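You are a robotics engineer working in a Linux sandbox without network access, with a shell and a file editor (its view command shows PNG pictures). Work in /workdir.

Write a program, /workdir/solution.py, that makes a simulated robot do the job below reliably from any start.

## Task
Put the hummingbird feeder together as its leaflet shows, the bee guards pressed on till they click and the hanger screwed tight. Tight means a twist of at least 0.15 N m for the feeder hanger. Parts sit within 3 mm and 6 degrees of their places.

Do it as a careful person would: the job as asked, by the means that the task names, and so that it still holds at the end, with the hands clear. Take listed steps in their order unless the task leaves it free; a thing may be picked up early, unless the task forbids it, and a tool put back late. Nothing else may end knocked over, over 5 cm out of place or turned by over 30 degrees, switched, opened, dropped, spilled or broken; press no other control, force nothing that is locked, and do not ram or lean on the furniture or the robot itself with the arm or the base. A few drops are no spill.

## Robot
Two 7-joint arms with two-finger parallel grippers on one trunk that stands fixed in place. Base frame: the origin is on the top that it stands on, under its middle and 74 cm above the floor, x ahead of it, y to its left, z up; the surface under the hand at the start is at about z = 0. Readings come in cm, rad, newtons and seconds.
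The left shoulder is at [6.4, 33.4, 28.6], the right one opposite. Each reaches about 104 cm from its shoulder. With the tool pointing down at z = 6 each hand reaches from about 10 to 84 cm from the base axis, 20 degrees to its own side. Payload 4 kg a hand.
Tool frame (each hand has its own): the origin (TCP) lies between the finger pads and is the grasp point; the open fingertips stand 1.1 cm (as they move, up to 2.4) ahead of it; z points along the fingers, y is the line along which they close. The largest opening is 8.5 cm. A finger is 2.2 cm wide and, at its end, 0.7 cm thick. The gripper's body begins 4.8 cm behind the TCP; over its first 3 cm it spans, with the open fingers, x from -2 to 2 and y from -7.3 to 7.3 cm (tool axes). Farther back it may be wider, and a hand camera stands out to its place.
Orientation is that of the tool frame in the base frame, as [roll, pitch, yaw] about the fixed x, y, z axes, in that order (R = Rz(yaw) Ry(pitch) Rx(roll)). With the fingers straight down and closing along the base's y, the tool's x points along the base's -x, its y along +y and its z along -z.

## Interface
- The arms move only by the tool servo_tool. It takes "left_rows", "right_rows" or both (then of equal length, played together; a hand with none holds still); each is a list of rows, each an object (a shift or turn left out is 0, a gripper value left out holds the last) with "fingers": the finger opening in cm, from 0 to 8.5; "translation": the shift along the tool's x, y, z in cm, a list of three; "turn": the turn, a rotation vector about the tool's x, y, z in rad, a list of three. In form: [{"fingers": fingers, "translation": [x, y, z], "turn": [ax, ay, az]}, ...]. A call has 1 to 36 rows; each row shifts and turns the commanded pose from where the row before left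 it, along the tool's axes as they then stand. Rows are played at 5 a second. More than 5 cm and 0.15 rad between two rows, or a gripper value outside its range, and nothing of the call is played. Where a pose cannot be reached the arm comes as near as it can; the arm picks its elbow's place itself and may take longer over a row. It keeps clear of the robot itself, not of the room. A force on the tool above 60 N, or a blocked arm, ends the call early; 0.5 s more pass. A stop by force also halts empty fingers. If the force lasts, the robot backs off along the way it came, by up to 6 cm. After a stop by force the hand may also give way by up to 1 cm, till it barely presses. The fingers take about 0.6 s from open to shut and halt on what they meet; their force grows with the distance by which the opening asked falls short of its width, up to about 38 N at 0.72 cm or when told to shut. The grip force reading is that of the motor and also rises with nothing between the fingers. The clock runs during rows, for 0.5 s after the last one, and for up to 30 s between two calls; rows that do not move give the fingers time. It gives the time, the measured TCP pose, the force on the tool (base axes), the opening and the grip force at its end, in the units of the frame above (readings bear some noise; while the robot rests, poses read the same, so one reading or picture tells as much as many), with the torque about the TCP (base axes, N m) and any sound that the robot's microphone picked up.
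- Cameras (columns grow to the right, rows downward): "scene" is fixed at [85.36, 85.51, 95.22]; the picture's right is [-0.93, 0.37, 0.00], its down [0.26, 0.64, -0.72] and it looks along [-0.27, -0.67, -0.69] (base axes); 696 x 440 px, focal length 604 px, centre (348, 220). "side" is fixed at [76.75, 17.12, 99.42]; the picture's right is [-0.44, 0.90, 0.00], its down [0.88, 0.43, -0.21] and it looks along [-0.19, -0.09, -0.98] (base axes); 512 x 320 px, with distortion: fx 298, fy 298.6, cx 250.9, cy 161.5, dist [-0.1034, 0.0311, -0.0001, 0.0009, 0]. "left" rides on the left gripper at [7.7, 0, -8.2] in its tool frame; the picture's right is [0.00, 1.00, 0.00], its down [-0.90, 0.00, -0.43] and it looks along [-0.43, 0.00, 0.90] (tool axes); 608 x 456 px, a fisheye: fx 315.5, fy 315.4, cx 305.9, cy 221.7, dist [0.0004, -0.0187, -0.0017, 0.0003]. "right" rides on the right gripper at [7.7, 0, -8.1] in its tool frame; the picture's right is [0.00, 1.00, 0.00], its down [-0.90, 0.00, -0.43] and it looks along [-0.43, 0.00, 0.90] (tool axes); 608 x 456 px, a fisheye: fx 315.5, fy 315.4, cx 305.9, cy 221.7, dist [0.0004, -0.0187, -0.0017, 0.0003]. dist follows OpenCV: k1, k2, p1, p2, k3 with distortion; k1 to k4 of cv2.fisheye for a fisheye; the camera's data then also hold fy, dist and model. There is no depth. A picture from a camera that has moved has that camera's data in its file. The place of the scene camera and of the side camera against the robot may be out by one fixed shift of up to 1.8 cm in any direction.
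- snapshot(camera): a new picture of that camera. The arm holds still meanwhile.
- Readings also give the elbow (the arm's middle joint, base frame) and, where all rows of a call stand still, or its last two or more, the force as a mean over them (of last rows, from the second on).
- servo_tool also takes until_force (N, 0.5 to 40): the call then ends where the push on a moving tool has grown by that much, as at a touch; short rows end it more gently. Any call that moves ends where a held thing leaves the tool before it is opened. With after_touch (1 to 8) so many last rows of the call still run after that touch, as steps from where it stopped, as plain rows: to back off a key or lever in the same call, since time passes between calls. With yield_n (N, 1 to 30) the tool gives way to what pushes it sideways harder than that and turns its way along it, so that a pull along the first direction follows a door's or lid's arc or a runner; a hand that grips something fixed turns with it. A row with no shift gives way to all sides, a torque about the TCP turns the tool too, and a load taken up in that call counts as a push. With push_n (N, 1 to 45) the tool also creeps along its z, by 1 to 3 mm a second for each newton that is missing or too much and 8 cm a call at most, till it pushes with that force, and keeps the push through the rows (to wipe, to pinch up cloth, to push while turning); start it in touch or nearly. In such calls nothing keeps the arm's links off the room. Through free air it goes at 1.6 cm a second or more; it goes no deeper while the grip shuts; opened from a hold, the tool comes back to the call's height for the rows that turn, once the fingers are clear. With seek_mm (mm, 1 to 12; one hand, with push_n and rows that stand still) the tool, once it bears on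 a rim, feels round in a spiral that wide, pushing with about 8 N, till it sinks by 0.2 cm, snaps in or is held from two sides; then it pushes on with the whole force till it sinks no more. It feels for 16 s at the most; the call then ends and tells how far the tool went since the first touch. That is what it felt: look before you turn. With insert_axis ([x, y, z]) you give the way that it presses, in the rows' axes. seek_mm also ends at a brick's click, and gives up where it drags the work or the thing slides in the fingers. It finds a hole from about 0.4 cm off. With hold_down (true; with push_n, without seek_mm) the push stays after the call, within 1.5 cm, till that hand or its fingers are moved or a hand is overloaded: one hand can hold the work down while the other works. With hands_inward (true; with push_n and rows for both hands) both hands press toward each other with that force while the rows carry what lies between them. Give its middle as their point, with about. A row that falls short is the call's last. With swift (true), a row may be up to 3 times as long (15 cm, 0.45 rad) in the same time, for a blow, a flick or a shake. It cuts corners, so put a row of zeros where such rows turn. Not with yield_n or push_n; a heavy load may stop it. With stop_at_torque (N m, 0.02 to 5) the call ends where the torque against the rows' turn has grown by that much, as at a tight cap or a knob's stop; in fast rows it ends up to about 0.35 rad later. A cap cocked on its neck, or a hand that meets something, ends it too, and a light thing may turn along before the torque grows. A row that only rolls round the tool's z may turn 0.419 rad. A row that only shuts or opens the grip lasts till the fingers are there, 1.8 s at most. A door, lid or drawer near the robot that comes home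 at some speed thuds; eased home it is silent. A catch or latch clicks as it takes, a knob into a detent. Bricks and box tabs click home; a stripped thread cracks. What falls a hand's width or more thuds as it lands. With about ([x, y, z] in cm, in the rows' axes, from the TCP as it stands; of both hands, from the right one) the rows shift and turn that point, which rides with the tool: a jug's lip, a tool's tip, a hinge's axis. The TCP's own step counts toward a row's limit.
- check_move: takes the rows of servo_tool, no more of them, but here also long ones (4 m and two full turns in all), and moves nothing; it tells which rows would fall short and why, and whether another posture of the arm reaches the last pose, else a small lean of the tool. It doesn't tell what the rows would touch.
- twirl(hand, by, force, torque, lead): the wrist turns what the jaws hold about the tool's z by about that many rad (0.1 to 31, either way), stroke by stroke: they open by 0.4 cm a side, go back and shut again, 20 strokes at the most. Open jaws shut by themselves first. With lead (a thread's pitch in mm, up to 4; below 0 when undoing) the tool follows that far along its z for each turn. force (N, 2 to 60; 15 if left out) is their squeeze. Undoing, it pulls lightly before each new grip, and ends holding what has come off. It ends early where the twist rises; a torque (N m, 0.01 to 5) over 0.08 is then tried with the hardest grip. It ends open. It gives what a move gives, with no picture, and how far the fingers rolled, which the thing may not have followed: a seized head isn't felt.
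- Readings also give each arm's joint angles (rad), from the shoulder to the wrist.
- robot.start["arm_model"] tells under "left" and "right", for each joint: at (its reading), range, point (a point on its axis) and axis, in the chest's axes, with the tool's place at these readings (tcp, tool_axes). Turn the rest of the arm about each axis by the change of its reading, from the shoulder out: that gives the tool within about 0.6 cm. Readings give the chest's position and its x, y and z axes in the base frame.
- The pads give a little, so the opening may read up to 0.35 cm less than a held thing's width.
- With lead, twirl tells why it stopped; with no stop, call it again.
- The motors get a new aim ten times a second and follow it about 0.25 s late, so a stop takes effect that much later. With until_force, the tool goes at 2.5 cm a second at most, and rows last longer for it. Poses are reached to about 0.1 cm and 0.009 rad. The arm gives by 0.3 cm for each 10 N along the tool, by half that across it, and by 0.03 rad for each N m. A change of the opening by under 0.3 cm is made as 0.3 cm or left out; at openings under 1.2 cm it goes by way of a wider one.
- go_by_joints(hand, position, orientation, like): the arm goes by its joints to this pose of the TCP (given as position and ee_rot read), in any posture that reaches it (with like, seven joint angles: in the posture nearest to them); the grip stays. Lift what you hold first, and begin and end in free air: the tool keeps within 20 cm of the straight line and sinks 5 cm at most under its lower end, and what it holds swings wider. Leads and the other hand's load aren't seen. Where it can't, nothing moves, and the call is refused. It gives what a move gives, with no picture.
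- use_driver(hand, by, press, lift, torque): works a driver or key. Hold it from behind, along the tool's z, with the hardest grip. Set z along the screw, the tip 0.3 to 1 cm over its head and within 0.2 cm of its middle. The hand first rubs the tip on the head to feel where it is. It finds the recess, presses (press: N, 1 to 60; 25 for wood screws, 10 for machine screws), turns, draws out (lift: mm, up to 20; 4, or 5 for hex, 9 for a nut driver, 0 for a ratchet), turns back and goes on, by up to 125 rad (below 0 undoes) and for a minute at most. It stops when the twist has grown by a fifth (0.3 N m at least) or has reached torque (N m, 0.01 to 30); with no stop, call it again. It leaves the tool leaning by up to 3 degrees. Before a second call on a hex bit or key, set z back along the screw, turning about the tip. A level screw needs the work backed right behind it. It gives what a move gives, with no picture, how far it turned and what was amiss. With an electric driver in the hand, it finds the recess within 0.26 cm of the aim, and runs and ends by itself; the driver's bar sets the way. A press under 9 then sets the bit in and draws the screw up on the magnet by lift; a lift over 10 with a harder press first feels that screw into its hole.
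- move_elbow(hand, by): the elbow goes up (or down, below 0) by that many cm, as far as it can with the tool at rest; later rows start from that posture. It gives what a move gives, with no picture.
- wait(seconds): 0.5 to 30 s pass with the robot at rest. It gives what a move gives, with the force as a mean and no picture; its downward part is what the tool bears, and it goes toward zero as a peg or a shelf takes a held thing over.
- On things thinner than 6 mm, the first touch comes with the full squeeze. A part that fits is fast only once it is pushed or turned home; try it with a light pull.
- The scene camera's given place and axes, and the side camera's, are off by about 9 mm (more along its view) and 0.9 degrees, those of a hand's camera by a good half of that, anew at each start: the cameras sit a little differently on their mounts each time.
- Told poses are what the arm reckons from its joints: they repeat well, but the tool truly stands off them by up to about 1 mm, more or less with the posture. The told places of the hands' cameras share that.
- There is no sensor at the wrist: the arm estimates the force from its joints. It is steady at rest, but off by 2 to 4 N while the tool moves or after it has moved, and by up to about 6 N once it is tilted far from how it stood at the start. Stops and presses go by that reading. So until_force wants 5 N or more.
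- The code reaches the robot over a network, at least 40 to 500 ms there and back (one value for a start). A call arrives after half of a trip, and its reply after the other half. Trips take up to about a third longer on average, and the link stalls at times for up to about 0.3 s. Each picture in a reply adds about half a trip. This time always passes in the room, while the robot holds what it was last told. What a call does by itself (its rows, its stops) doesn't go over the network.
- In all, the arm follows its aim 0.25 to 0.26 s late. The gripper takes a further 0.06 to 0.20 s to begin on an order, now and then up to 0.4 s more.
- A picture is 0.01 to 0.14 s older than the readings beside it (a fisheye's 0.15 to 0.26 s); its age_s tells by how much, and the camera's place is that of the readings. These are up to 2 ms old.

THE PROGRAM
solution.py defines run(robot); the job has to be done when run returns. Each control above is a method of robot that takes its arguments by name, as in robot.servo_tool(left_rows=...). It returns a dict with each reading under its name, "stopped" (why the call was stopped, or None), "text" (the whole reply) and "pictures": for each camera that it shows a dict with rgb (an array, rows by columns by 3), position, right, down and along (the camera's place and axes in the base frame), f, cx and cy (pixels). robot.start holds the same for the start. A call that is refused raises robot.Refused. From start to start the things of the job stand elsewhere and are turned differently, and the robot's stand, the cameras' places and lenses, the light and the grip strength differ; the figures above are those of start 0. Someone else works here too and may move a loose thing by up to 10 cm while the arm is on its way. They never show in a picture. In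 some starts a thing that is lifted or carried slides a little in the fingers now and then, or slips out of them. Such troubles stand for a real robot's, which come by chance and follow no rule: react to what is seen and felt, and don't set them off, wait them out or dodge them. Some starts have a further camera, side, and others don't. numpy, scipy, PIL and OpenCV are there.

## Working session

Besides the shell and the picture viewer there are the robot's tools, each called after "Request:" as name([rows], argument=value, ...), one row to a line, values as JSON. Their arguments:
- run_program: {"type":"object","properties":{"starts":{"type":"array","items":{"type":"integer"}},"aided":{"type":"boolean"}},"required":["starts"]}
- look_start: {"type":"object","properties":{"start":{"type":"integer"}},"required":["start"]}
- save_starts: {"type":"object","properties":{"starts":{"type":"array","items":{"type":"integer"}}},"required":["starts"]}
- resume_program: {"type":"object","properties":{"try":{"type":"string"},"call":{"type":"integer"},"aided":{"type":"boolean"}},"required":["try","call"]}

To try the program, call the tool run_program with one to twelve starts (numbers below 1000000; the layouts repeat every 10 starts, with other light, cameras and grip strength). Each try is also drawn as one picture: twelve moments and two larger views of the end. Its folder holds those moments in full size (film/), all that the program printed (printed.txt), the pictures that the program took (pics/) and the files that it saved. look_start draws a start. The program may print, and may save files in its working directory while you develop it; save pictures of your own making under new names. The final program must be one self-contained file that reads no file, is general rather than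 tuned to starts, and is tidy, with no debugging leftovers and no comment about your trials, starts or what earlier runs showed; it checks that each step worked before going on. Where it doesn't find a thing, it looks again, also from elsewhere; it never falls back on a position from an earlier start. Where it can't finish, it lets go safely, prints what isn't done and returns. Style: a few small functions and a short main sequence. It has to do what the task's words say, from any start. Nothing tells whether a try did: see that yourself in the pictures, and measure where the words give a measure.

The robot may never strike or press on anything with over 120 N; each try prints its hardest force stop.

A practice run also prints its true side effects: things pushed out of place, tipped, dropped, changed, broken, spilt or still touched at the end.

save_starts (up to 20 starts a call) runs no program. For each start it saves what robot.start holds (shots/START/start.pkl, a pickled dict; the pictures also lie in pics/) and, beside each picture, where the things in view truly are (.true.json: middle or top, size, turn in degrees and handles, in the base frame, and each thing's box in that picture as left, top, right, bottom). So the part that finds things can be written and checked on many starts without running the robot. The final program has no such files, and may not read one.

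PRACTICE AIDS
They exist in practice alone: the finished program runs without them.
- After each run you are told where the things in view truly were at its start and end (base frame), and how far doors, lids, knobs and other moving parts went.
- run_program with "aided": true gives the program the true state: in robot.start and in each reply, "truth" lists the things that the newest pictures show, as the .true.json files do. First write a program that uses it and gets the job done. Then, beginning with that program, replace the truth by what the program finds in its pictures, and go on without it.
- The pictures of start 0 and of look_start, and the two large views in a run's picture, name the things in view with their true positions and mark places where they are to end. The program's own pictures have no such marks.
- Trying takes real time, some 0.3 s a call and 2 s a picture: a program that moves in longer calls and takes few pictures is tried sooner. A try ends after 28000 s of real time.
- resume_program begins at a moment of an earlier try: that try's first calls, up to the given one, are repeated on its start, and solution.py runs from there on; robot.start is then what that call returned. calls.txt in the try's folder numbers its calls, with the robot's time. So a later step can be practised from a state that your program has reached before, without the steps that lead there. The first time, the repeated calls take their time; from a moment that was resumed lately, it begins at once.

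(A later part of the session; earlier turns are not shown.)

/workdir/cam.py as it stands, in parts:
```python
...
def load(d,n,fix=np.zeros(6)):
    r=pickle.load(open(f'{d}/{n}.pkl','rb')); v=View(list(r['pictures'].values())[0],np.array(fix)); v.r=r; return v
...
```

```bash
cd /workdir; df -h . | tail -1; mkdir -p src; cat > src/1_vision.py <<'EOF'
"""Put the hummingbird feeder together: cover, flowers, bee guards, ant moat, hanger.

Lengths are in cm, angles in rad, forces in N.  Each hand measures with its own
camera, which it first calibrates on the cover's post tips.  A part's position
is the middle of its underside.
"""
from dataclasses import dataclass

import cv2
import numpy as np
from scipy import ndimage
from scipy.optimize import least_squares
from scipy.spatial.transform import Rotation

UP = np.array([0.0, 0.0, 1.0])


class Trouble(Exception):
    """A step did not work out."""


def heading(angle):
    """Level unit vector(s) at that angle from the base's x."""
    return np.stack([np.cos(angle), np.sin(angle), np.zeros_like(angle, float)], -1)


def wrap(angle, period):
    return (angle + period / 2) % period - period / 2


def apart(a, b):
    """Distance as seen from above."""
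    return np.linalg.norm((np.asarray(a) - b)[..., :2], axis=-1)


def lathe(*rings):
    """Points on level circles, each given as (radius, height)."""
    circle = heading(np.linspace(0, 2 * np.pi, 48, endpoint=False))
    return np.concatenate([r * circle + z * UP for r, z in rings])


# ------------------------------------------------------------------ the parts

@dataclass(frozen=True, eq=False)
class Kind:
    name: str
    colour: str
    shape: np.ndarray       # its convex body
    width: float = 0.0      # between the fingers
    tips: float = 0.0       # height of the fingertips over its underside
    height: float = 0.0


COVER = Kind("cover", "red", lathe((7.98, 0), (7.98, 1.15)), 3.0, 1.3, 3.0)
FLOWER = Kind("flower", "white", lathe((1.75, 0.5), (1.75, 1.05)), 3.4, 0.2, 1.05)
GUARD = Kind("bee guard", "yellow", lathe((0.7, 0), (0.7, 1.3), (0.3, 1.48)), 1.4, 0.3, 1.5)
MOAT = Kind("ant moat", "green", lathe((2.39, 0), (2.39, 1.7)), 4.8, 0.4, 1.7)
HANGER = Kind("hanger", "yellow", lathe((1.33, 0), (1.33, 2.85), (0.25, 3.6)), 0.4, 8.0, 10.6)
STUD = Kind("basin", "yellow", lathe((0.28, 3.5), (0.28, 6.55), (0.17, 6.8)), height=6.8)
FLOWER_HOLE = lathe((0.37, 0.72))
HUB_HOLE = lathe((0.345, 2.3))
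POST_RADIUS = 5.2


# --------------------------------------------------------------------- seeing

class View:
    """A hand camera's picture, with the correction of its mount applied."""

    def __init__(self, picture, mount):
        self.picture = picture
        self.rgb = picture["rgb"].astype(np.float32)
        self.focal = np.array([picture["f"], picture["fy"]])
        self.centre = np.array([picture["cx"], picture["cy"]])
        r, g, b = np.moveaxis(ndimage.gaussian_filter(self.rgb, (0.7, 0.7, 0)), -1, 0)
        self.bright = np.maximum(np.maximum(r, g), b)
        self.layers = {"red": r - np.maximum(g, b), "yellow": np.minimum(r, g) - b,
                       "green": g - np.maximum(r, b), "white": np.minimum(np.minimum(r, g), b)}
        self.remount(mount)

    def remount(self, mount):
        told = np.array([self.picture[k] for k in ("right", "down", "along")]).T
        self.eye = self.picture["position"] + told @ mount[:3]
        self.axes = told @ Rotation.from_rotvec(mount[3:]).as_matrix()

    def bend(self, angle):
        return np.polyval([*self.picture["dist"][::-1], 1.0], angle ** 2)

    def project(self, points):
        p = (points - self.eye) @ self.axes
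        off = np.linalg.norm(p[..., :2], axis=-1, keepdims=True) + 1e-12
        angle = np.arctan2(off, p[..., 2:])
        return self.centre + self.focal * p[..., :2] / off * angle * self.bend(angle)

    def lift(self, pixels, z):
        """Where the pixels' rays meet the level z."""
        q = (np.asarray(pixels, float) - self.centre) / self.focal
        angle = off = np.linalg.norm(q, axis=-1, keepdims=True) + 1e-12
        for _ in range(5):
            angle = off / self.bend(angle)
        ray = np.concatenate([q / off * np.sin(angle), np.cos(angle)], -1) @ self.axes.T
        return self.eye + ray * (z - self.eye[2]) / np.minimum(ray[..., 2:], -0.05)

    def read(self, image, pixels):
        return ndimage.map_coordinates(image, [pixels[..., 1], pixels[..., 0]], order=1)

    def sample(self, colour, points):
        return self.read(self.layers[colour], self.project(points))

    def mask(self, colour):
        layer = self.layers[colour]
        if colour == "white":
            table = np.median(layer[40:260, 120:490])
            return (layer > min(1.35 * table, table + 45)) & (layer > 0.7 * self.bright)
        return layer > {"red": 0.2, "yellow": 0.2, "green": 0.14}[colour] * (self.bright + 15)


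def match(view, mask, shape, guess, reach):
    """Slide a shape's silhouette over a mask; give the best position and its score."""
    middle = shape.mean(0)
    outline = view.project(shape + guess)
    low = np.floor(outline.min(0)).astype(int) - 6
    size = np.ceil(outline.max(0)).astype(int) + 7 - low
    inside = np.zeros(size[::-1], np.uint8)
    hull = cv2.convexHull(np.round((outline - low) * 16).astype(np.int32))
    cv2.fillConvexPoly(inside, hull, 1, shift=4)
    band = cv2.dilate(inside, np.ones((9, 9))) - cv2.dilate(inside, np.ones((3, 3)))
    stencil = (inside / inside.sum() - band / band.sum()).astype(np.float32)
    shift = np.float32([[1, 0, reach - low[0]], [0, 1, reach - low[1]]])
    patch = cv2.warpAffine(mask.astype(np.float32), shift, tuple(size + 2 * reach))
    _, score, _, best = cv2.minMaxLoc(cv2.matchTemplate(patch, stencil, cv2.TM_CCORR))
    pixel = view.project(guess + middle) + np.array(best) - reach
    return view.lift(pixel, guess[2] + middle[2]) - middle, score


def spot(view, kind, z):
    """Rough positions of all that looks like this kind of part standing at height z."""
    mask = view.mask(kind.colour)
    _, _, stats, middles = cv2.connectedComponentsWithStats(mask.astype(np.uint8))
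    found, rise = [], kind.shape[:, 2].mean()
    for (_, _, w, h, area), pixel in zip(stats[1:], middles[1:]):
        position = view.lift(pixel, z + rise) - rise * UP
        if area < 15 or not on_table(position):
            continue
        expected = cv2.contourArea(cv2.convexHull(view.project(kind.shape + position).astype(np.float32)))
        if 0.4 < area / expected < 2.5:
            for reach in (max(w, h) // 2, 6):
                position, score = match(view, mask, kind.shape, position, int(reach))
            if score > 0.5:
                found.append((score, position))
    return sorted(found, key=lambda item: -item[0])


def on_table(position):
    return 15 < position[0] < 80 and abs(position[1]) < 48


def trace(view, colour, points, span, sign):
    """Look for the colour's edge across the outline of a convex set of points."""
    hull = cv2.convexHull(view.project(points).astype(np.float32), returnPoints=False).ravel()
    corners = points[np.append(hull, hull[0])]
    run = np.append(0, np.cumsum(np.linalg.norm(np.diff(view.project(corners), axis=0), axis=1)))
    stops = np.linspace(0, run[-1], 72, endpoint=False)
    rim = np.stack([np.interp(stops, run, c) for c in corners.T], -1)
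    pixels = view.project(rim)
    normal = (np.roll(pixels, -1, 0) - np.roll(pixels, 1, 0))[:, ::-1] * [1, -1]
    normal /= np.linalg.norm(normal, axis=1, keepdims=True)
    steps = np.arange(-span - 0.5, span + 0.51, 0.1)
    profile = view.read(view.layers[colour], pixels[:, None] + normal[:, None] * steps[:, None])
    drop = sign * ndimage.gaussian_filter1d(profile[:, :-10] - profile[:, 10:], 3, axis=1)
    edge = pixels + normal * steps[5:-5][drop.argmax(1), None]
    clear = (drop.max(1) > 4) & (drop.argmax(1) % (drop.shape[1] - 1) > 0)
    return rim[clear], normal[clear], edge[clear]


def fit(views, colour, shape, position, free=2, sign=1, spans=(5, 3, 2)):
    """Move a shape till its outline lies on the edges; give its position and the share that agrees."""
    position, share = np.array(position, float), 0.0
    for span in spans:
        marks = [(view, *trace(view, colour, shape + position, span, sign)) for view in views]

        def misses(step):
            step = np.pad(step, (0, 3 - free))
            return np.concatenate([((view.project(rim + step) - edge) * normal).sum(1)
                                   for view, rim, normal, edge in marks] + [step])

        best = least_squares(misses, np.zeros(free), loss="cauchy", f_scale=0.7)
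        position[:free] += best.x
        share = np.sum(np.abs(best.fun[:-3]) < 1.0) / (72 * len(views))
    return position, share


def phase(view, colour, centre, radii, lobes):
    """Direction of one of the lobes that the colour makes round a centre, and their strength."""
    angles = np.linspace(0, 2 * np.pi, 720, endpoint=False)
    ring = view.sample(colour, centre + np.multiply.outer(radii, heading(angles))).mean(0)
    wave = np.mean(ring * np.exp(1j * lobes * angles))
    return np.angle(wave) / lobes, abs(wave)


def spoke_angle(view, cover):
    """Direction of a spoke of the cover's perch ring."""
    angles = np.linspace(0, 2 * np.pi, 1440, endpoint=False)
    points = cover + 0.75 * UP + np.multiply.outer([8.6, 8.9, 9.2], heading(angles))
    ring = view.read(view.mask("red").astype(float), view.project(points)).min(0)
    ridge = ndimage.gaussian_filter1d(ring, 6, mode="wrap") - ndimage.gaussian_filter1d(ring, 20, mode="wrap")
    return angles[np.maximum(ridge, 0).reshape(4, -1).sum(0).argmax()]


def post_tips(cover, spoke):
    return cover + COVER.height * UP + POST_RADIUS * heading(spoke + np.pi / 4 + np.arange(4) * np.pi / 2)


def post_dot(view, tip, reach):
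    """The dark dot on a post's tip near there, or None."""
    grid = np.arange(-reach, reach + 0.001, 0.015)
    points = tip + np.stack(np.meshgrid(grid, grid, [0.0]), -1)
    around = heading(np.arange(12) * np.pi / 6)
    depth = (np.sort(view.sample("red", points + 0.21 * around))[..., :6].mean(-1)
             - view.sample("red", points + 0.04 * around).mean(-1))
    depth = ndimage.gaussian_filter(depth, 2)
    i, j = np.unravel_index(depth.argmax(), depth.shape)
    inside = 0 < min(i, j) and max(i, j) < len(grid) - 1
    return points[i, j, 0] if inside and depth[i, j] > 5 else None
EOF
cat > t5.py <<'EOF'
exec(open('src/1_vision.py').read())
import pickle,json,time
np.set_printoptions(precision=2,suppress=True,linewidth=170)
N={'feeder cover':COVER,'feeder flower':FLOWER,'bee guard':GUARD,'ant moat':MOAT,'feeder hanger':HANGER,'nectar basin':STUD}
for s in range(20):
    d=pickle.load(open(f'shots/{s}/start.pkl','rb'))
    T={}
    for c in d['pictures']:
        for t in json.load(open(f'shots/{s}/pics/000_{c}.true.json'))['things']: T[(t['name'],tuple(t['centre']))]=t
    for c in ['left','right']:
        v=View(d['pictures'][c],np.zeros(6)); out=[]; t0=time.time()
        for n,k in N.items():
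            f=spot(v,k,0); tr=[np.array([*t['centre'][:2],0]) for t in T.values() if t['name']==n]
            good=[sc for sc,p in f if min(apart(p,q) for q in tr)<2]
            bad=[(round(sc,2),p[:2].round().tolist()) for sc,p in f if min(apart(p,q) for q in tr)>=2]
            vis=sum((lambda u:20<u[0]<590 and 15<u[1]<265)(v.project(q)) for q in tr)
            out.append(f"{k.name[:5]} {len(good)}/{vis} {min(good,default=0):.2f}"+(f' BAD{bad}' if bad else ''))
        print(s,c[0],' | '.join(out),'%.2f'%(time.time()-t0))
EOF
python3 t5.py
```

```text
/dev/vda        252G  1.7G   80G   3% /
0 l cover 0/0 0.00 | flowe 4/4 0.83 BAD[(0.74, [51.0, -10.0]), (0.69, [26.0, -12.0])] | bee g 4/4 0.92 BAD[(0.58, [23.0, 2.0])] | ant m 1/1 0.92 | hange 1/1 0.82 | basin 0/1 0.00 BAD[(0.77, [39.0, 23.0]), (0.69, [35.0, 16.0]), (0.68, [38.0, 17.0]), (0.58, [37.0, 7.0]), (0.51, [25.0, 6.0])] 0.19
0 r cover 1/1 0.65 | flowe 4/3 0.80 BAD[(0.58, [19.0, -20.0]), (0.58, [19.0, -20.0]), (0.56, [51.0, -9.0]), (0.53, [19.0, -14.0])] | bee g 4/4 0.84 BAD[(0.73, [27.0, 11.0]), (0.55, [43.0, 37.0]), (0.52, [26.0, 22.0])] | ant m 1/1 0.81 | hange 1/1 0.85 | basin 0/1 0.00 BAD[(0.86, [42.0, 33.0]), (0.85, [30.0, -7.0]), (0.77, [31.0, -10.0]), (0.76, [36.0, 12.0]), (0.72, [38.0, 13.0]), (0.71, [27.0, 9.0]), (0.7, [28.0, -1.0]), (0.65, [39.0, 19.0]), (0.62, [26.0, 19.0]), (0.59, [80.0, -46.0])] 0.15
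1 l cover 0/0 0.00 BAD[(0.63, [47.0, -31.0])] | flowe 4/4 0.86 BAD[(0.65, [22.0, -16.0]), (0.57, [45.0, -4.0])] | bee g 4/4 0.96 BAD[(0.56, [73.0, 13.0]), (0.55, [74.0, -5.0])] | ant m 1/1 0.90 | hange 1/1 0.92 | basin 0/1 0.00 BAD[(0.74, [35.0, 8.0]), (0.74, [39.0, 6.0]), (0.54, [72.0, -3.0]), (0.53, [72.0, 20.0])] 0.07
1 r cover 1/1 0.75 | flowe 4/4 0.84 BAD[(0.56, [43.0, -4.0])] | bee g 4/4 0.83 BAD[(0.58, [72.0, -18.0]), (0.56, [72.0, -22.0]), (0.51, [72.0, -12.0])] | ant m 1/1 0.85 BAD[(0.68, [50.0, 47.0])] | hange 1/1 0.87 | basin 0/1 0.00 BAD[(0.81, [39.0, 3.0]), (0.77, [35.0, 5.0]), (0.67, [30.0, -15.0]), (0.62, [37.0, 13.0]), (0.6, [48.0, 19.0]), (0.55, [29.0, -21.0])] 0.09
2 l cover 1/1 0.64 | flowe 4/2 0.74 BAD[(0.73, [59.0, 45.0])] | bee g 4/4 0.88 BAD[(0.59, [28.0, 21.0])] | ant m 1/0 0.84 BAD[(0.61, [49.0, 47.0])] | hange 1/1 0.77 BAD[(0.56, [49.0, 48.0]), (0.51, [35.0, 45.0])] | basin 0/1 0.00 BAD[(0.95, [29.0, 21.0]), (0.87, [37.0, 14.0]), (0.86, [40.0, 17.0]), (0.75, [28.0, 10.0]), (0.72, [43.0, 10.0])] 0.13
2 r cover 1/1 0.93 | flowe 3/2 0.88 | bee g 0/0 0.00 | ant m 0/0 0.00 | hange 0/0 0.00 | basin 0/1 0.00 0.13
3 l cover 0/0 0.00 BAD[(0.68, [52.0, -28.0])] | flowe 4/4 0.81 BAD[(0.57, [43.0, -3.0]), (0.5, [29.0, 16.0])] | bee g 4/4 0.79 BAD[(0.81, [57.0, 44.0]), (0.71, [25.0, -2.0])] | ant m 0/1 0.00 BAD[(0.66, [50.0, 46.0])] | hange 1/1 0.90 | basin 0/1 0.00 BAD[(0.82, [40.0, 16.0]), (0.78, [55.0, 42.0]), (0.76, [36.0, 15.0]), (0.7, [27.0, 2.0]), (0.66, [36.0, 9.0]), (0.64, [51.0, 10.0]), (0.57, [80.0, 22.0]), (0.52, [78.0, 20.0])] 0.10
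3 r cover 1/1 0.79 | flowe 3/2 0.82 | bee g 4/4 0.86 BAD[(0.74, [25.0, 18.0])] | ant m 1/1 0.85 | hange 1/1 0.81 | basin 1/1 0.53 BAD[(0.64, [31.0, -15.0]), (0.61, [36.0, 5.0]), (0.58, [27.0, 14.0]), (0.58, [51.0, 5.0]), (0.55, [36.0, 11.0]), (0.53, [40.0, 12.0]), (0.51, [76.0, -12.0])] 0.09
4 l cover 0/0 0.00 BAD[(0.6, [50.0, -28.0])] | flowe 4/4 0.88 BAD[(0.53, [20.0, -12.0])] | bee g 4/4 0.90 BAD[(0.82, [57.0, 44.0]), (0.65, [80.0, -30.0]), (0.55, [73.0, -36.0])] | ant m 1/1 0.88 | hange 1/1 0.80 | basin 0/1 0.00 BAD[(0.84, [55.0, 43.0]), (0.78, [40.0, 14.0]), (0.71, [37.0, 12.0]), (0.71, [33.0, 12.0]), (0.68, [43.0, 9.0]), (0.59, [70.0, -25.0]), (0.57, [70.0, -24.0]), (0.51, [70.0, -30.0])] 0.08
4 r cover 1/1 0.73 | flowe 5/4 0.84 BAD[(0.5, [41.0, -9.0])] | bee g 4/4 0.85 BAD[(0.75, [22.0, 25.0]), (0.68, [54.0, 44.0])] | ant m 1/1 0.78 | hange 1/1 0.87 | basin 1/1 0.57 BAD[(0.64, [42.0, 3.0]), (0.62, [36.0, 6.0]), (0.61, [31.0, 26.0]), (0.58, [39.0, 8.0]), (0.56, [24.0, 20.0]), (0.54, [32.0, 6.0])] 0.09
5 l cover 0/1 0.00 BAD[(0.53, [44.0, -29.0])] | flowe 4/3 0.81 | bee g 4/4 0.89 BAD[(0.83, [22.0, 14.0]), (0.73, [23.0, 3.0])] | ant m 1/1 0.89 BAD[(0.66, [48.0, 46.0])] | hange 1/1 0.74 | basin 0/1 0.00 BAD[(0.86, [33.0, 14.0]), (0.81, [39.0, 12.0]), (0.79, [34.0, 9.0]), (0.78, [23.0, 16.0]), (0.74, [24.0, 5.0])] 0.07
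5 r cover 1/1 0.85 | flowe 4/4 0.77 | bee g 4/4 0.87 BAD[(0.69, [43.0, 41.0]), (0.68, [21.0, 18.0])] | ant m 1/1 0.84 | hange 1/1 0.76 | basin 0/1 0.00 BAD[(0.84, [42.0, 35.0]), (0.75, [27.0, -11.0]), (0.73, [29.0, -20.0]), (0.72, [34.0, 3.0]), (0.69, [40.0, 6.0]), (0.68, [29.0, -14.0]), (0.66, [33.0, 8.0]), (0.63, [23.0, 15.0]), (0.59, [38.0, 16.0])] 0.05
6 l cover 0/0 0.00 | flowe 4/2 0.91 | bee g 4/4 0.84 | ant m 1/1 0.64 BAD[(0.6, [28.0, 46.0]), (0.56, [50.0, 47.0])] | hange 1/1 0.84 | basin 0/1 0.00 BAD[(0.79, [43.0, 20.0]), (0.65, [36.0, 12.0]), (0.65, [46.0, 13.0]), (0.58, [35.0, 7.0])] 0.04
6 r cover 1/1 0.79 | flowe 4/2 0.79 | bee g 4/4 0.85 BAD[(0.66, [61.0, 45.0]), (0.64, [62.0, 45.0]), (0.5, [75.0, 32.0])] | ant m 1/1 0.83 BAD[(0.64, [50.0, 45.0]), (0.53, [41.0, 44.0]), (0.51, [73.0, 30.0])] | hange 1/1 0.80 BAD[(0.52, [74.0, 30.0])] | basin 0/1 0.00 BAD[(0.8, [35.0, 3.0]), (0.72, [36.0, 9.0]), (0.66, [46.0, 9.0]), (0.63, [43.0, 16.0])] 0.10
7 l cover 0/0 0.00 BAD[(0.67, [55.0, -25.0])] | flowe 4/3 0.78 | bee g 3/4 0.84 BAD[(0.58, [25.0, 13.0]), (0.5, [25.0, 1.0])] | ant m 1/1 0.86 | hange 1/1 0.75 | basin 0/1 0.00 BAD[(0.68, [41.0, 14.0]), (0.68, [37.0, 14.0]), (0.62, [47.0, 11.0]), (0.53, [27.0, 16.0]), (0.51, [26.0, 5.0])] 0.08
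7 r cover 1/1 0.75 | flowe 4/3 0.84 BAD[(0.66, [43.0, -3.0]), (0.55, [27.0, 3.0])] | bee g 4/4 0.93 BAD[(0.83, [24.0, 19.0]), (0.76, [72.0, -22.0]), (0.73, [72.0, -22.0])] | ant m 1/1 0.88 BAD[(0.76, [41.0, 48.0])] | hange 1/1 0.88 BAD[(0.5, [74.0, -26.0])] | basin 1/1 0.51 BAD[(0.81, [47.0, 5.0]), (0.78, [40.0, 8.0]), (0.76, [25.0, 16.0]), (0.76, [36.0, 8.0]), (0.73, [29.0, -14.0]), (0.66, [40.0, 15.0]), (0.59, [28.0, -19.0]), (0.51, [69.0, -20.0])] 0.08
8 l cover 0/1 0.00 | flowe 4/4 0.91 | bee g 4/4 0.96 BAD[(0.67, [23.0, 7.0]), (0.66, [23.0, -5.0])] | ant m 1/0 0.92 | hange 1/1 0.81 BAD[(0.52, [49.0, 48.0])] | basin 1/1 0.55 BAD[(0.78, [24.0, 9.0]), (0.74, [34.0, 1.0]), (0.71, [24.0, -2.0])] 0.11
8 r cover 1/1 0.84 | flowe 4/4 0.79 BAD[(0.68, [72.0, 18.0])] | bee g 4/4 0.81 BAD[(0.57, [24.0, 12.0])] | ant m 1/0 0.81 BAD[(0.68, [63.0, 46.0])] | hange 1/1 0.80 | basin 1/1 0.54 BAD[(0.73, [35.0, -3.0]), (0.65, [31.0, -19.0]), (0.62, [82.0, -19.0]), (0.58, [42.0, 8.0]), (0.58, [34.0, 10.0]), (0.53, [32.0, 14.0])] 0.12
9 l cover 1/0 0.62 | flowe 4/3 0.78 | bee g 4/4 0.95 | ant m 1/1 0.90 | hange 0/0 0.00 | basin 0/1 0.00 BAD[(0.72, [42.0, 9.0]), (0.66, [37.0, 10.0])] 0.08
9 r cover 1/1 0.78 | flowe 4/3 0.84 BAD[(0.66, [72.0, 21.0])] | bee g 4/4 0.90 BAD[(0.53, [27.0, 14.0])] | ant m 1/1 0.85 BAD[(0.68, [63.0, 48.0])] | hange 1/1 0.87 BAD[(0.7, [73.0, 30.0])] | basin 1/1 0.66 BAD[(0.68, [42.0, 5.0]), (0.62, [36.0, 6.0]), (0.57, [42.0, 16.0]), (0.57, [37.0, 17.0]), (0.52, [75.0, -10.0])] 0.12
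10 l cover 0/0 0.00 BAD[(0.65, [55.0, -31.0])] | flowe 4/4 0.91 BAD[(0.51, [44.0, -5.0])] | bee g 4/4 0.96 BAD[(0.67, [74.0, 10.0]), (0.66, [25.0, 3.0]), (0.56, [73.0, 35.0]), (0.55, [74.0, 27.0]), (0.51, [25.0, 16.0])] | ant m 1/1 0.95 | hange 1/1 0.93 | basin 1/1 0.59 BAD[(0.79, [39.0, 16.0]), (0.79, [36.0, 15.0]), (0.67, [26.0, 7.0]), (0.66, [37.0, 5.0]), (0.63, [26.0, 17.0])] 0.08
10 r cover 1/1 0.70 | flowe 3/3 0.84 BAD[(0.54, [28.0, 6.0])] | bee g 4/4 0.93 BAD[(0.77, [23.0, 24.0]), (0.53, [30.0, -11.0])] | ant m 1/1 0.86 | hange 1/1 0.85 | basin 1/1 0.54 BAD[(0.71, [31.0, -16.0]), (0.69, [37.0, 2.0]), (0.64, [31.0, -11.0]), (0.59, [25.0, 19.0]), (0.57, [38.0, 12.0]), (0.56, [39.0, 18.0]), (0.55, [35.0, 11.0])] 0.05
11 l cover 0/0 0.00 | flowe 4/4 0.87 | bee g 4/4 0.90 | ant m 1/1 0.89 | hange 1/1 0.87 | basin 1/1 0.53 BAD[(0.79, [48.0, 22.0]), (0.73, [36.0, 17.0]), (0.63, [39.0, 6.0]), (0.62, [35.0, 7.0]), (0.56, [76.0, 35.0]), (0.54, [80.0, -5.0])] 0.08
11 r cover 1/1 0.71 | flowe 4/3 0.70 BAD[(0.62, [23.0, -25.0]), (0.61, [23.0, -25.0])] | bee g 4/4 0.84 BAD[(0.87, [23.0, 4.0]), (0.63, [23.0, 15.0])] | ant m 1/1 0.86 | hange 1/1 0.81 | basin 0/1 0.00 BAD[(0.86, [38.0, 2.0]), (0.86, [24.0, 12.0]), (0.85, [34.0, 4.0]), (0.75, [35.0, 13.0]), (0.75, [28.0, -17.0]), (0.75, [27.0, -13.0]), (0.64, [46.0, 18.0]), (0.63, [25.0, -8.0])] 0.08
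12 l cover 0/0 0.00 | flowe 4/4 0.84 BAD[(0.58, [30.0, 25.0]), (0.52, [43.0, -6.0])] | bee g 4/4 0.92 BAD[(0.71, [76.0, -6.0]), (0.66, [27.0, 7.0])] | ant m 1/1 0.90 BAD[(0.54, [48.0, 45.0]), (0.54, [29.0, 44.0])] | hange 1/1 0.92 | basin 1/1 0.56 BAD[(0.77, [41.0, 17.0]), (0.71, [38.0, 14.0]), (0.69, [44.0, 10.0]), (0.69, [28.0, 10.0]), (0.62, [79.0, 23.0]), (0.58, [72.0, -2.0])] 0.14
12 r cover 1/1 0.73 | flowe 1/2 0.89 BAD[(0.86, [59.0, 15.0]), (0.73, [51.0, 13.0])] | bee g 0/0 0.00 BAD[(0.51, [44.0, 11.0])] | ant m 0/0 0.00 | hange 0/0 0.00 | basin 1/1 0.62 BAD[(0.51, [77.0, -42.0])] 0.14
13 l cover 0/0 0.00 BAD[(0.63, [53.0, -29.0])] | flowe 4/3 0.53 BAD[(0.53, [18.0, -2.0])] | bee g 4/4 0.84 BAD[(0.76, [26.0, 9.0]), (0.75, [54.0, 44.0]), (0.73, [77.0, -5.0]), (0.6, [26.0, -4.0])] | ant m 1/1 0.92 BAD[(0.51, [48.0, 46.0])] | hange 1/1 0.86 | basin 0/1 0.00 BAD[(0.95, [52.0, 43.0]), (0.78, [27.0, 11.0]), (0.75, [35.0, 15.0]), (0.75, [40.0, 16.0]), (0.65, [51.0, 10.0]), (0.64, [35.0, 9.0]), (0.58, [27.0, 0.0]), (0.54, [73.0, -2.0]), (0.52, [74.0, -2.0])] 0.08
13 r cover 1/1 0.85 | flowe 4/4 0.78 BAD[(0.62, [26.0, -10.0]), (0.61, [26.0, -14.0]), (0.61, [25.0, -3.0]), (0.59, [25.0, -22.0]), (0.56, [24.0, 3.0])] | bee g 4/4 0.91 BAD[(0.82, [26.0, 6.0]), (0.65, [27.0, 17.0])] | ant m 1/1 0.91 BAD[(0.72, [74.0, 30.0]), (0.61, [49.0, 46.0]), (0.58, [41.0, 45.0])] | hange 1/1 0.83 | basin 0/1 0.00 BAD[(0.9, [30.0, -13.0]), (0.81, [32.0, -16.0]), (0.73, [36.0, 5.0]), (0.72, [28.0, 14.0]), (0.7, [30.0, -22.0]), (0.69, [27.0, 4.0]), (0.68, [28.0, -7.0]), (0.66, [36.0, 11.0]), (0.66, [52.0, 5.0]), (0.66, [40.0, 12.0])] 0.12
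14 l cover 0/0 0.00 BAD[(0.54, [50.0, -27.0])] | flowe 4/4 0.85 | bee g 4/4 0.88 | ant m 1/1 0.88 | hange 1/1 0.78 | basin 1/1 0.55 BAD[(0.75, [40.0, 15.0]), (0.73, [33.0, 12.0]), (0.69, [42.0, 10.0]), (0.67, [37.0, 12.0])] 0.06
14 r cover 1/1 0.77 | flowe 4/3 0.77 BAD[(0.57, [20.0, 20.0]), (0.52, [25.0, 8.0])] | bee g 4/4 0.85 BAD[(0.77, [23.0, 26.0]), (0.66, [22.0, 15.0])] | ant m 1/1 0.85 BAD[(0.64, [72.0, 39.0])] | hange 1/1 0.84 BAD[(0.74, [77.0, 24.0]), (0.71, [67.0, 47.0])] | basin 1/1 0.53 BAD[(0.6, [42.0, 4.0]), (0.58, [36.0, 7.0]), (0.57, [33.0, 7.0]), (0.57, [40.0, 9.0]), (0.53, [25.0, 21.0]), (0.52, [23.0, 11.0])] 0.08
15 l cover 0/0 0.00 | flowe 4/4 0.81 | bee g 3/1 0.79 | ant m 1/1 0.60 | hange 1/1 0.74 | basin 0/0 0.00 BAD[(0.61, [40.0, 24.0]), (0.51, [42.0, 13.0]), (0.51, [36.0, 11.0])] 0.06
15 r cover 1/1 0.83 | flowe 4/4 0.76 BAD[(0.52, [49.0, -5.0])] | bee g 2/2 0.93 BAD[(0.55, [72.0, -44.0])] | ant m 1/1 0.89 BAD[(0.66, [66.0, 46.0])] | hange 1/1 0.80 | basin 0/1 0.00 BAD[(0.66, [41.0, 7.0]), (0.56, [40.0, 17.0]), (0.51, [41.0, -48.0])] 0.09
16 l cover 1/1 0.63 | flowe 3/2 0.89 BAD[(0.67, [59.0, 46.0]), (0.64, [46.0, -10.0]), (0.51, [42.0, -9.0])] | bee g 4/4 0.91 BAD[(0.68, [24.0, 46.0]), (0.54, [71.0, -39.0])] | ant m 1/1 0.91 BAD[(0.61, [47.0, 46.0])] | hange 1/1 0.81 BAD[(0.69, [47.0, 46.0])] | basin 0/1 0.00 BAD[(0.82, [45.0, 13.0]), (0.74, [33.0, 6.0]), (0.53, [21.0, 8.0]), (0.51, [21.0, 8.0])] 0.12
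16 r cover 1/1 0.79 | flowe 4/2 0.75 BAD[(0.54, [43.0, -5.0])] | bee g 4/4 0.86 BAD[(0.77, [22.0, 23.0]), (0.55, [43.0, 44.0])] | ant m 1/1 0.81 | hange 1/1 0.82 | basin 1/1 0.54 BAD[(0.78, [35.0, 2.0]), (0.68, [37.0, 8.0]), (0.67, [42.0, 31.0]), (0.67, [46.0, 8.0]), (0.64, [42.0, 30.0]), (0.58, [43.0, 15.0]), (0.57, [24.0, 19.0]), (0.51, [29.0, -46.0])] 0.11
17 l cover 0/0 0.00 | flowe 4/2 0.58 BAD[(0.78, [48.0, -10.0]), (0.69, [40.0, -4.0]), (0.69, [44.0, -11.0])] | bee g 3/4 0.85 BAD[(0.56, [23.0, -0.0]), (0.51, [71.0, -37.0])] | ant m 1/1 0.88 BAD[(0.6, [47.0, 46.0])] | hange 1/1 0.76 | basin 0/1 0.00 BAD[(0.62, [39.0, 14.0]), (0.61, [36.0, 14.0]), (0.57, [45.0, 11.0]), (0.5, [25.0, 5.0])] 0.11
17 r cover 1/1 0.85 | flowe 3/3 0.77 BAD[(0.54, [71.0, 18.0]), (0.53, [72.0, 18.0])] | bee g 4/4 0.84 BAD[(0.68, [25.0, 20.0]), (0.58, [24.0, 9.0])] | ant m 1/1 0.77 | hange 1/1 0.84 BAD[(0.69, [79.0, 25.0])] | basin 1/1 0.54 BAD[(0.68, [30.0, -19.0]), (0.66, [31.0, -14.0]), (0.63, [47.0, 4.0]), (0.62, [29.0, -10.0]), (0.62, [37.0, 7.0]), (0.6, [41.0, 27.0]), (0.6, [41.0, 6.0]), (0.57, [40.0, 13.0]), (0.54, [27.0, 16.0])] 0.09
18 l cover 1/1 0.63 | flowe 4/4 0.88 BAD[(0.63, [48.0, -12.0])] | bee g 4/4 0.94 BAD[(0.82, [24.0, 7.0]), (0.58, [24.0, -6.0]), (0.52, [34.0, 46.0])] | ant m 1/0 0.95 BAD[(0.64, [48.0, 45.0])] | hange 1/1 0.81 | basin 1/1 0.62 BAD[(0.82, [41.0, 14.0]), (0.74, [35.0, 43.0]), (0.73, [25.0, 9.0]), (0.73, [34.0, 2.0]), (0.69, [35.0, 43.0]), (0.6, [25.0, -2.0])] 0.09
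18 r cover 1/1 0.90 | flowe 4/4 0.80 | bee g 4/4 0.93 BAD[(0.51, [28.0, -20.0])] | ant m 1/1 0.96 BAD[(0.62, [50.0, 46.0])] | hange 1/1 0.90 | basin 1/1 0.61 BAD[(0.72, [29.0, -19.0]), (0.67, [42.0, 11.0]), (0.61, [32.0, 17.0]), (0.6, [33.0, 12.0]), (0.59, [28.0, -25.0]), (0.56, [42.0, 29.0]), (0.53, [25.0, 11.0])] 0.07
19 l cover 0/1 0.00 BAD[(0.58, [52.0, -26.0])] | flowe 4/4 0.90 | bee g 4/4 0.85 BAD[(0.82, [58.0, 45.0]), (0.6, [28.0, 9.0])] | ant m 1/1 0.84 | hange 1/0 0.61 | basin 0/1 0.00 BAD[(0.77, [43.0, 10.0]), (0.71, [29.0, 11.0]), (0.67, [37.0, 11.0]), (0.55, [27.0, 0.0])] 0.06
19 r cover 1/1 0.82 | flowe 3/3 0.77 | bee g 4/4 0.80 BAD[(0.69, [25.0, 4.0]), (0.64, [28.0, 15.0]), (0.51, [83.0, -21.0]), (0.51, [27.0, -19.0])] | ant m 1/1 0.77 BAD[(0.53, [78.0, 46.0]), (0.51, [71.0, 37.0])] | hange 1/1 0.80 BAD[(0.78, [76.0, 22.0])] | basin 1/1 0.59 BAD[(0.63, [28.0, -19.0]), (0.61, [36.0, 5.0]), (0.61, [42.0, 3.0]), (0.57, [26.0, 2.0]), (0.55, [42.0, 14.0]), (0.54, [38.0, 14.0]), (0.54, [37.0, -45.0])] 0.13
```

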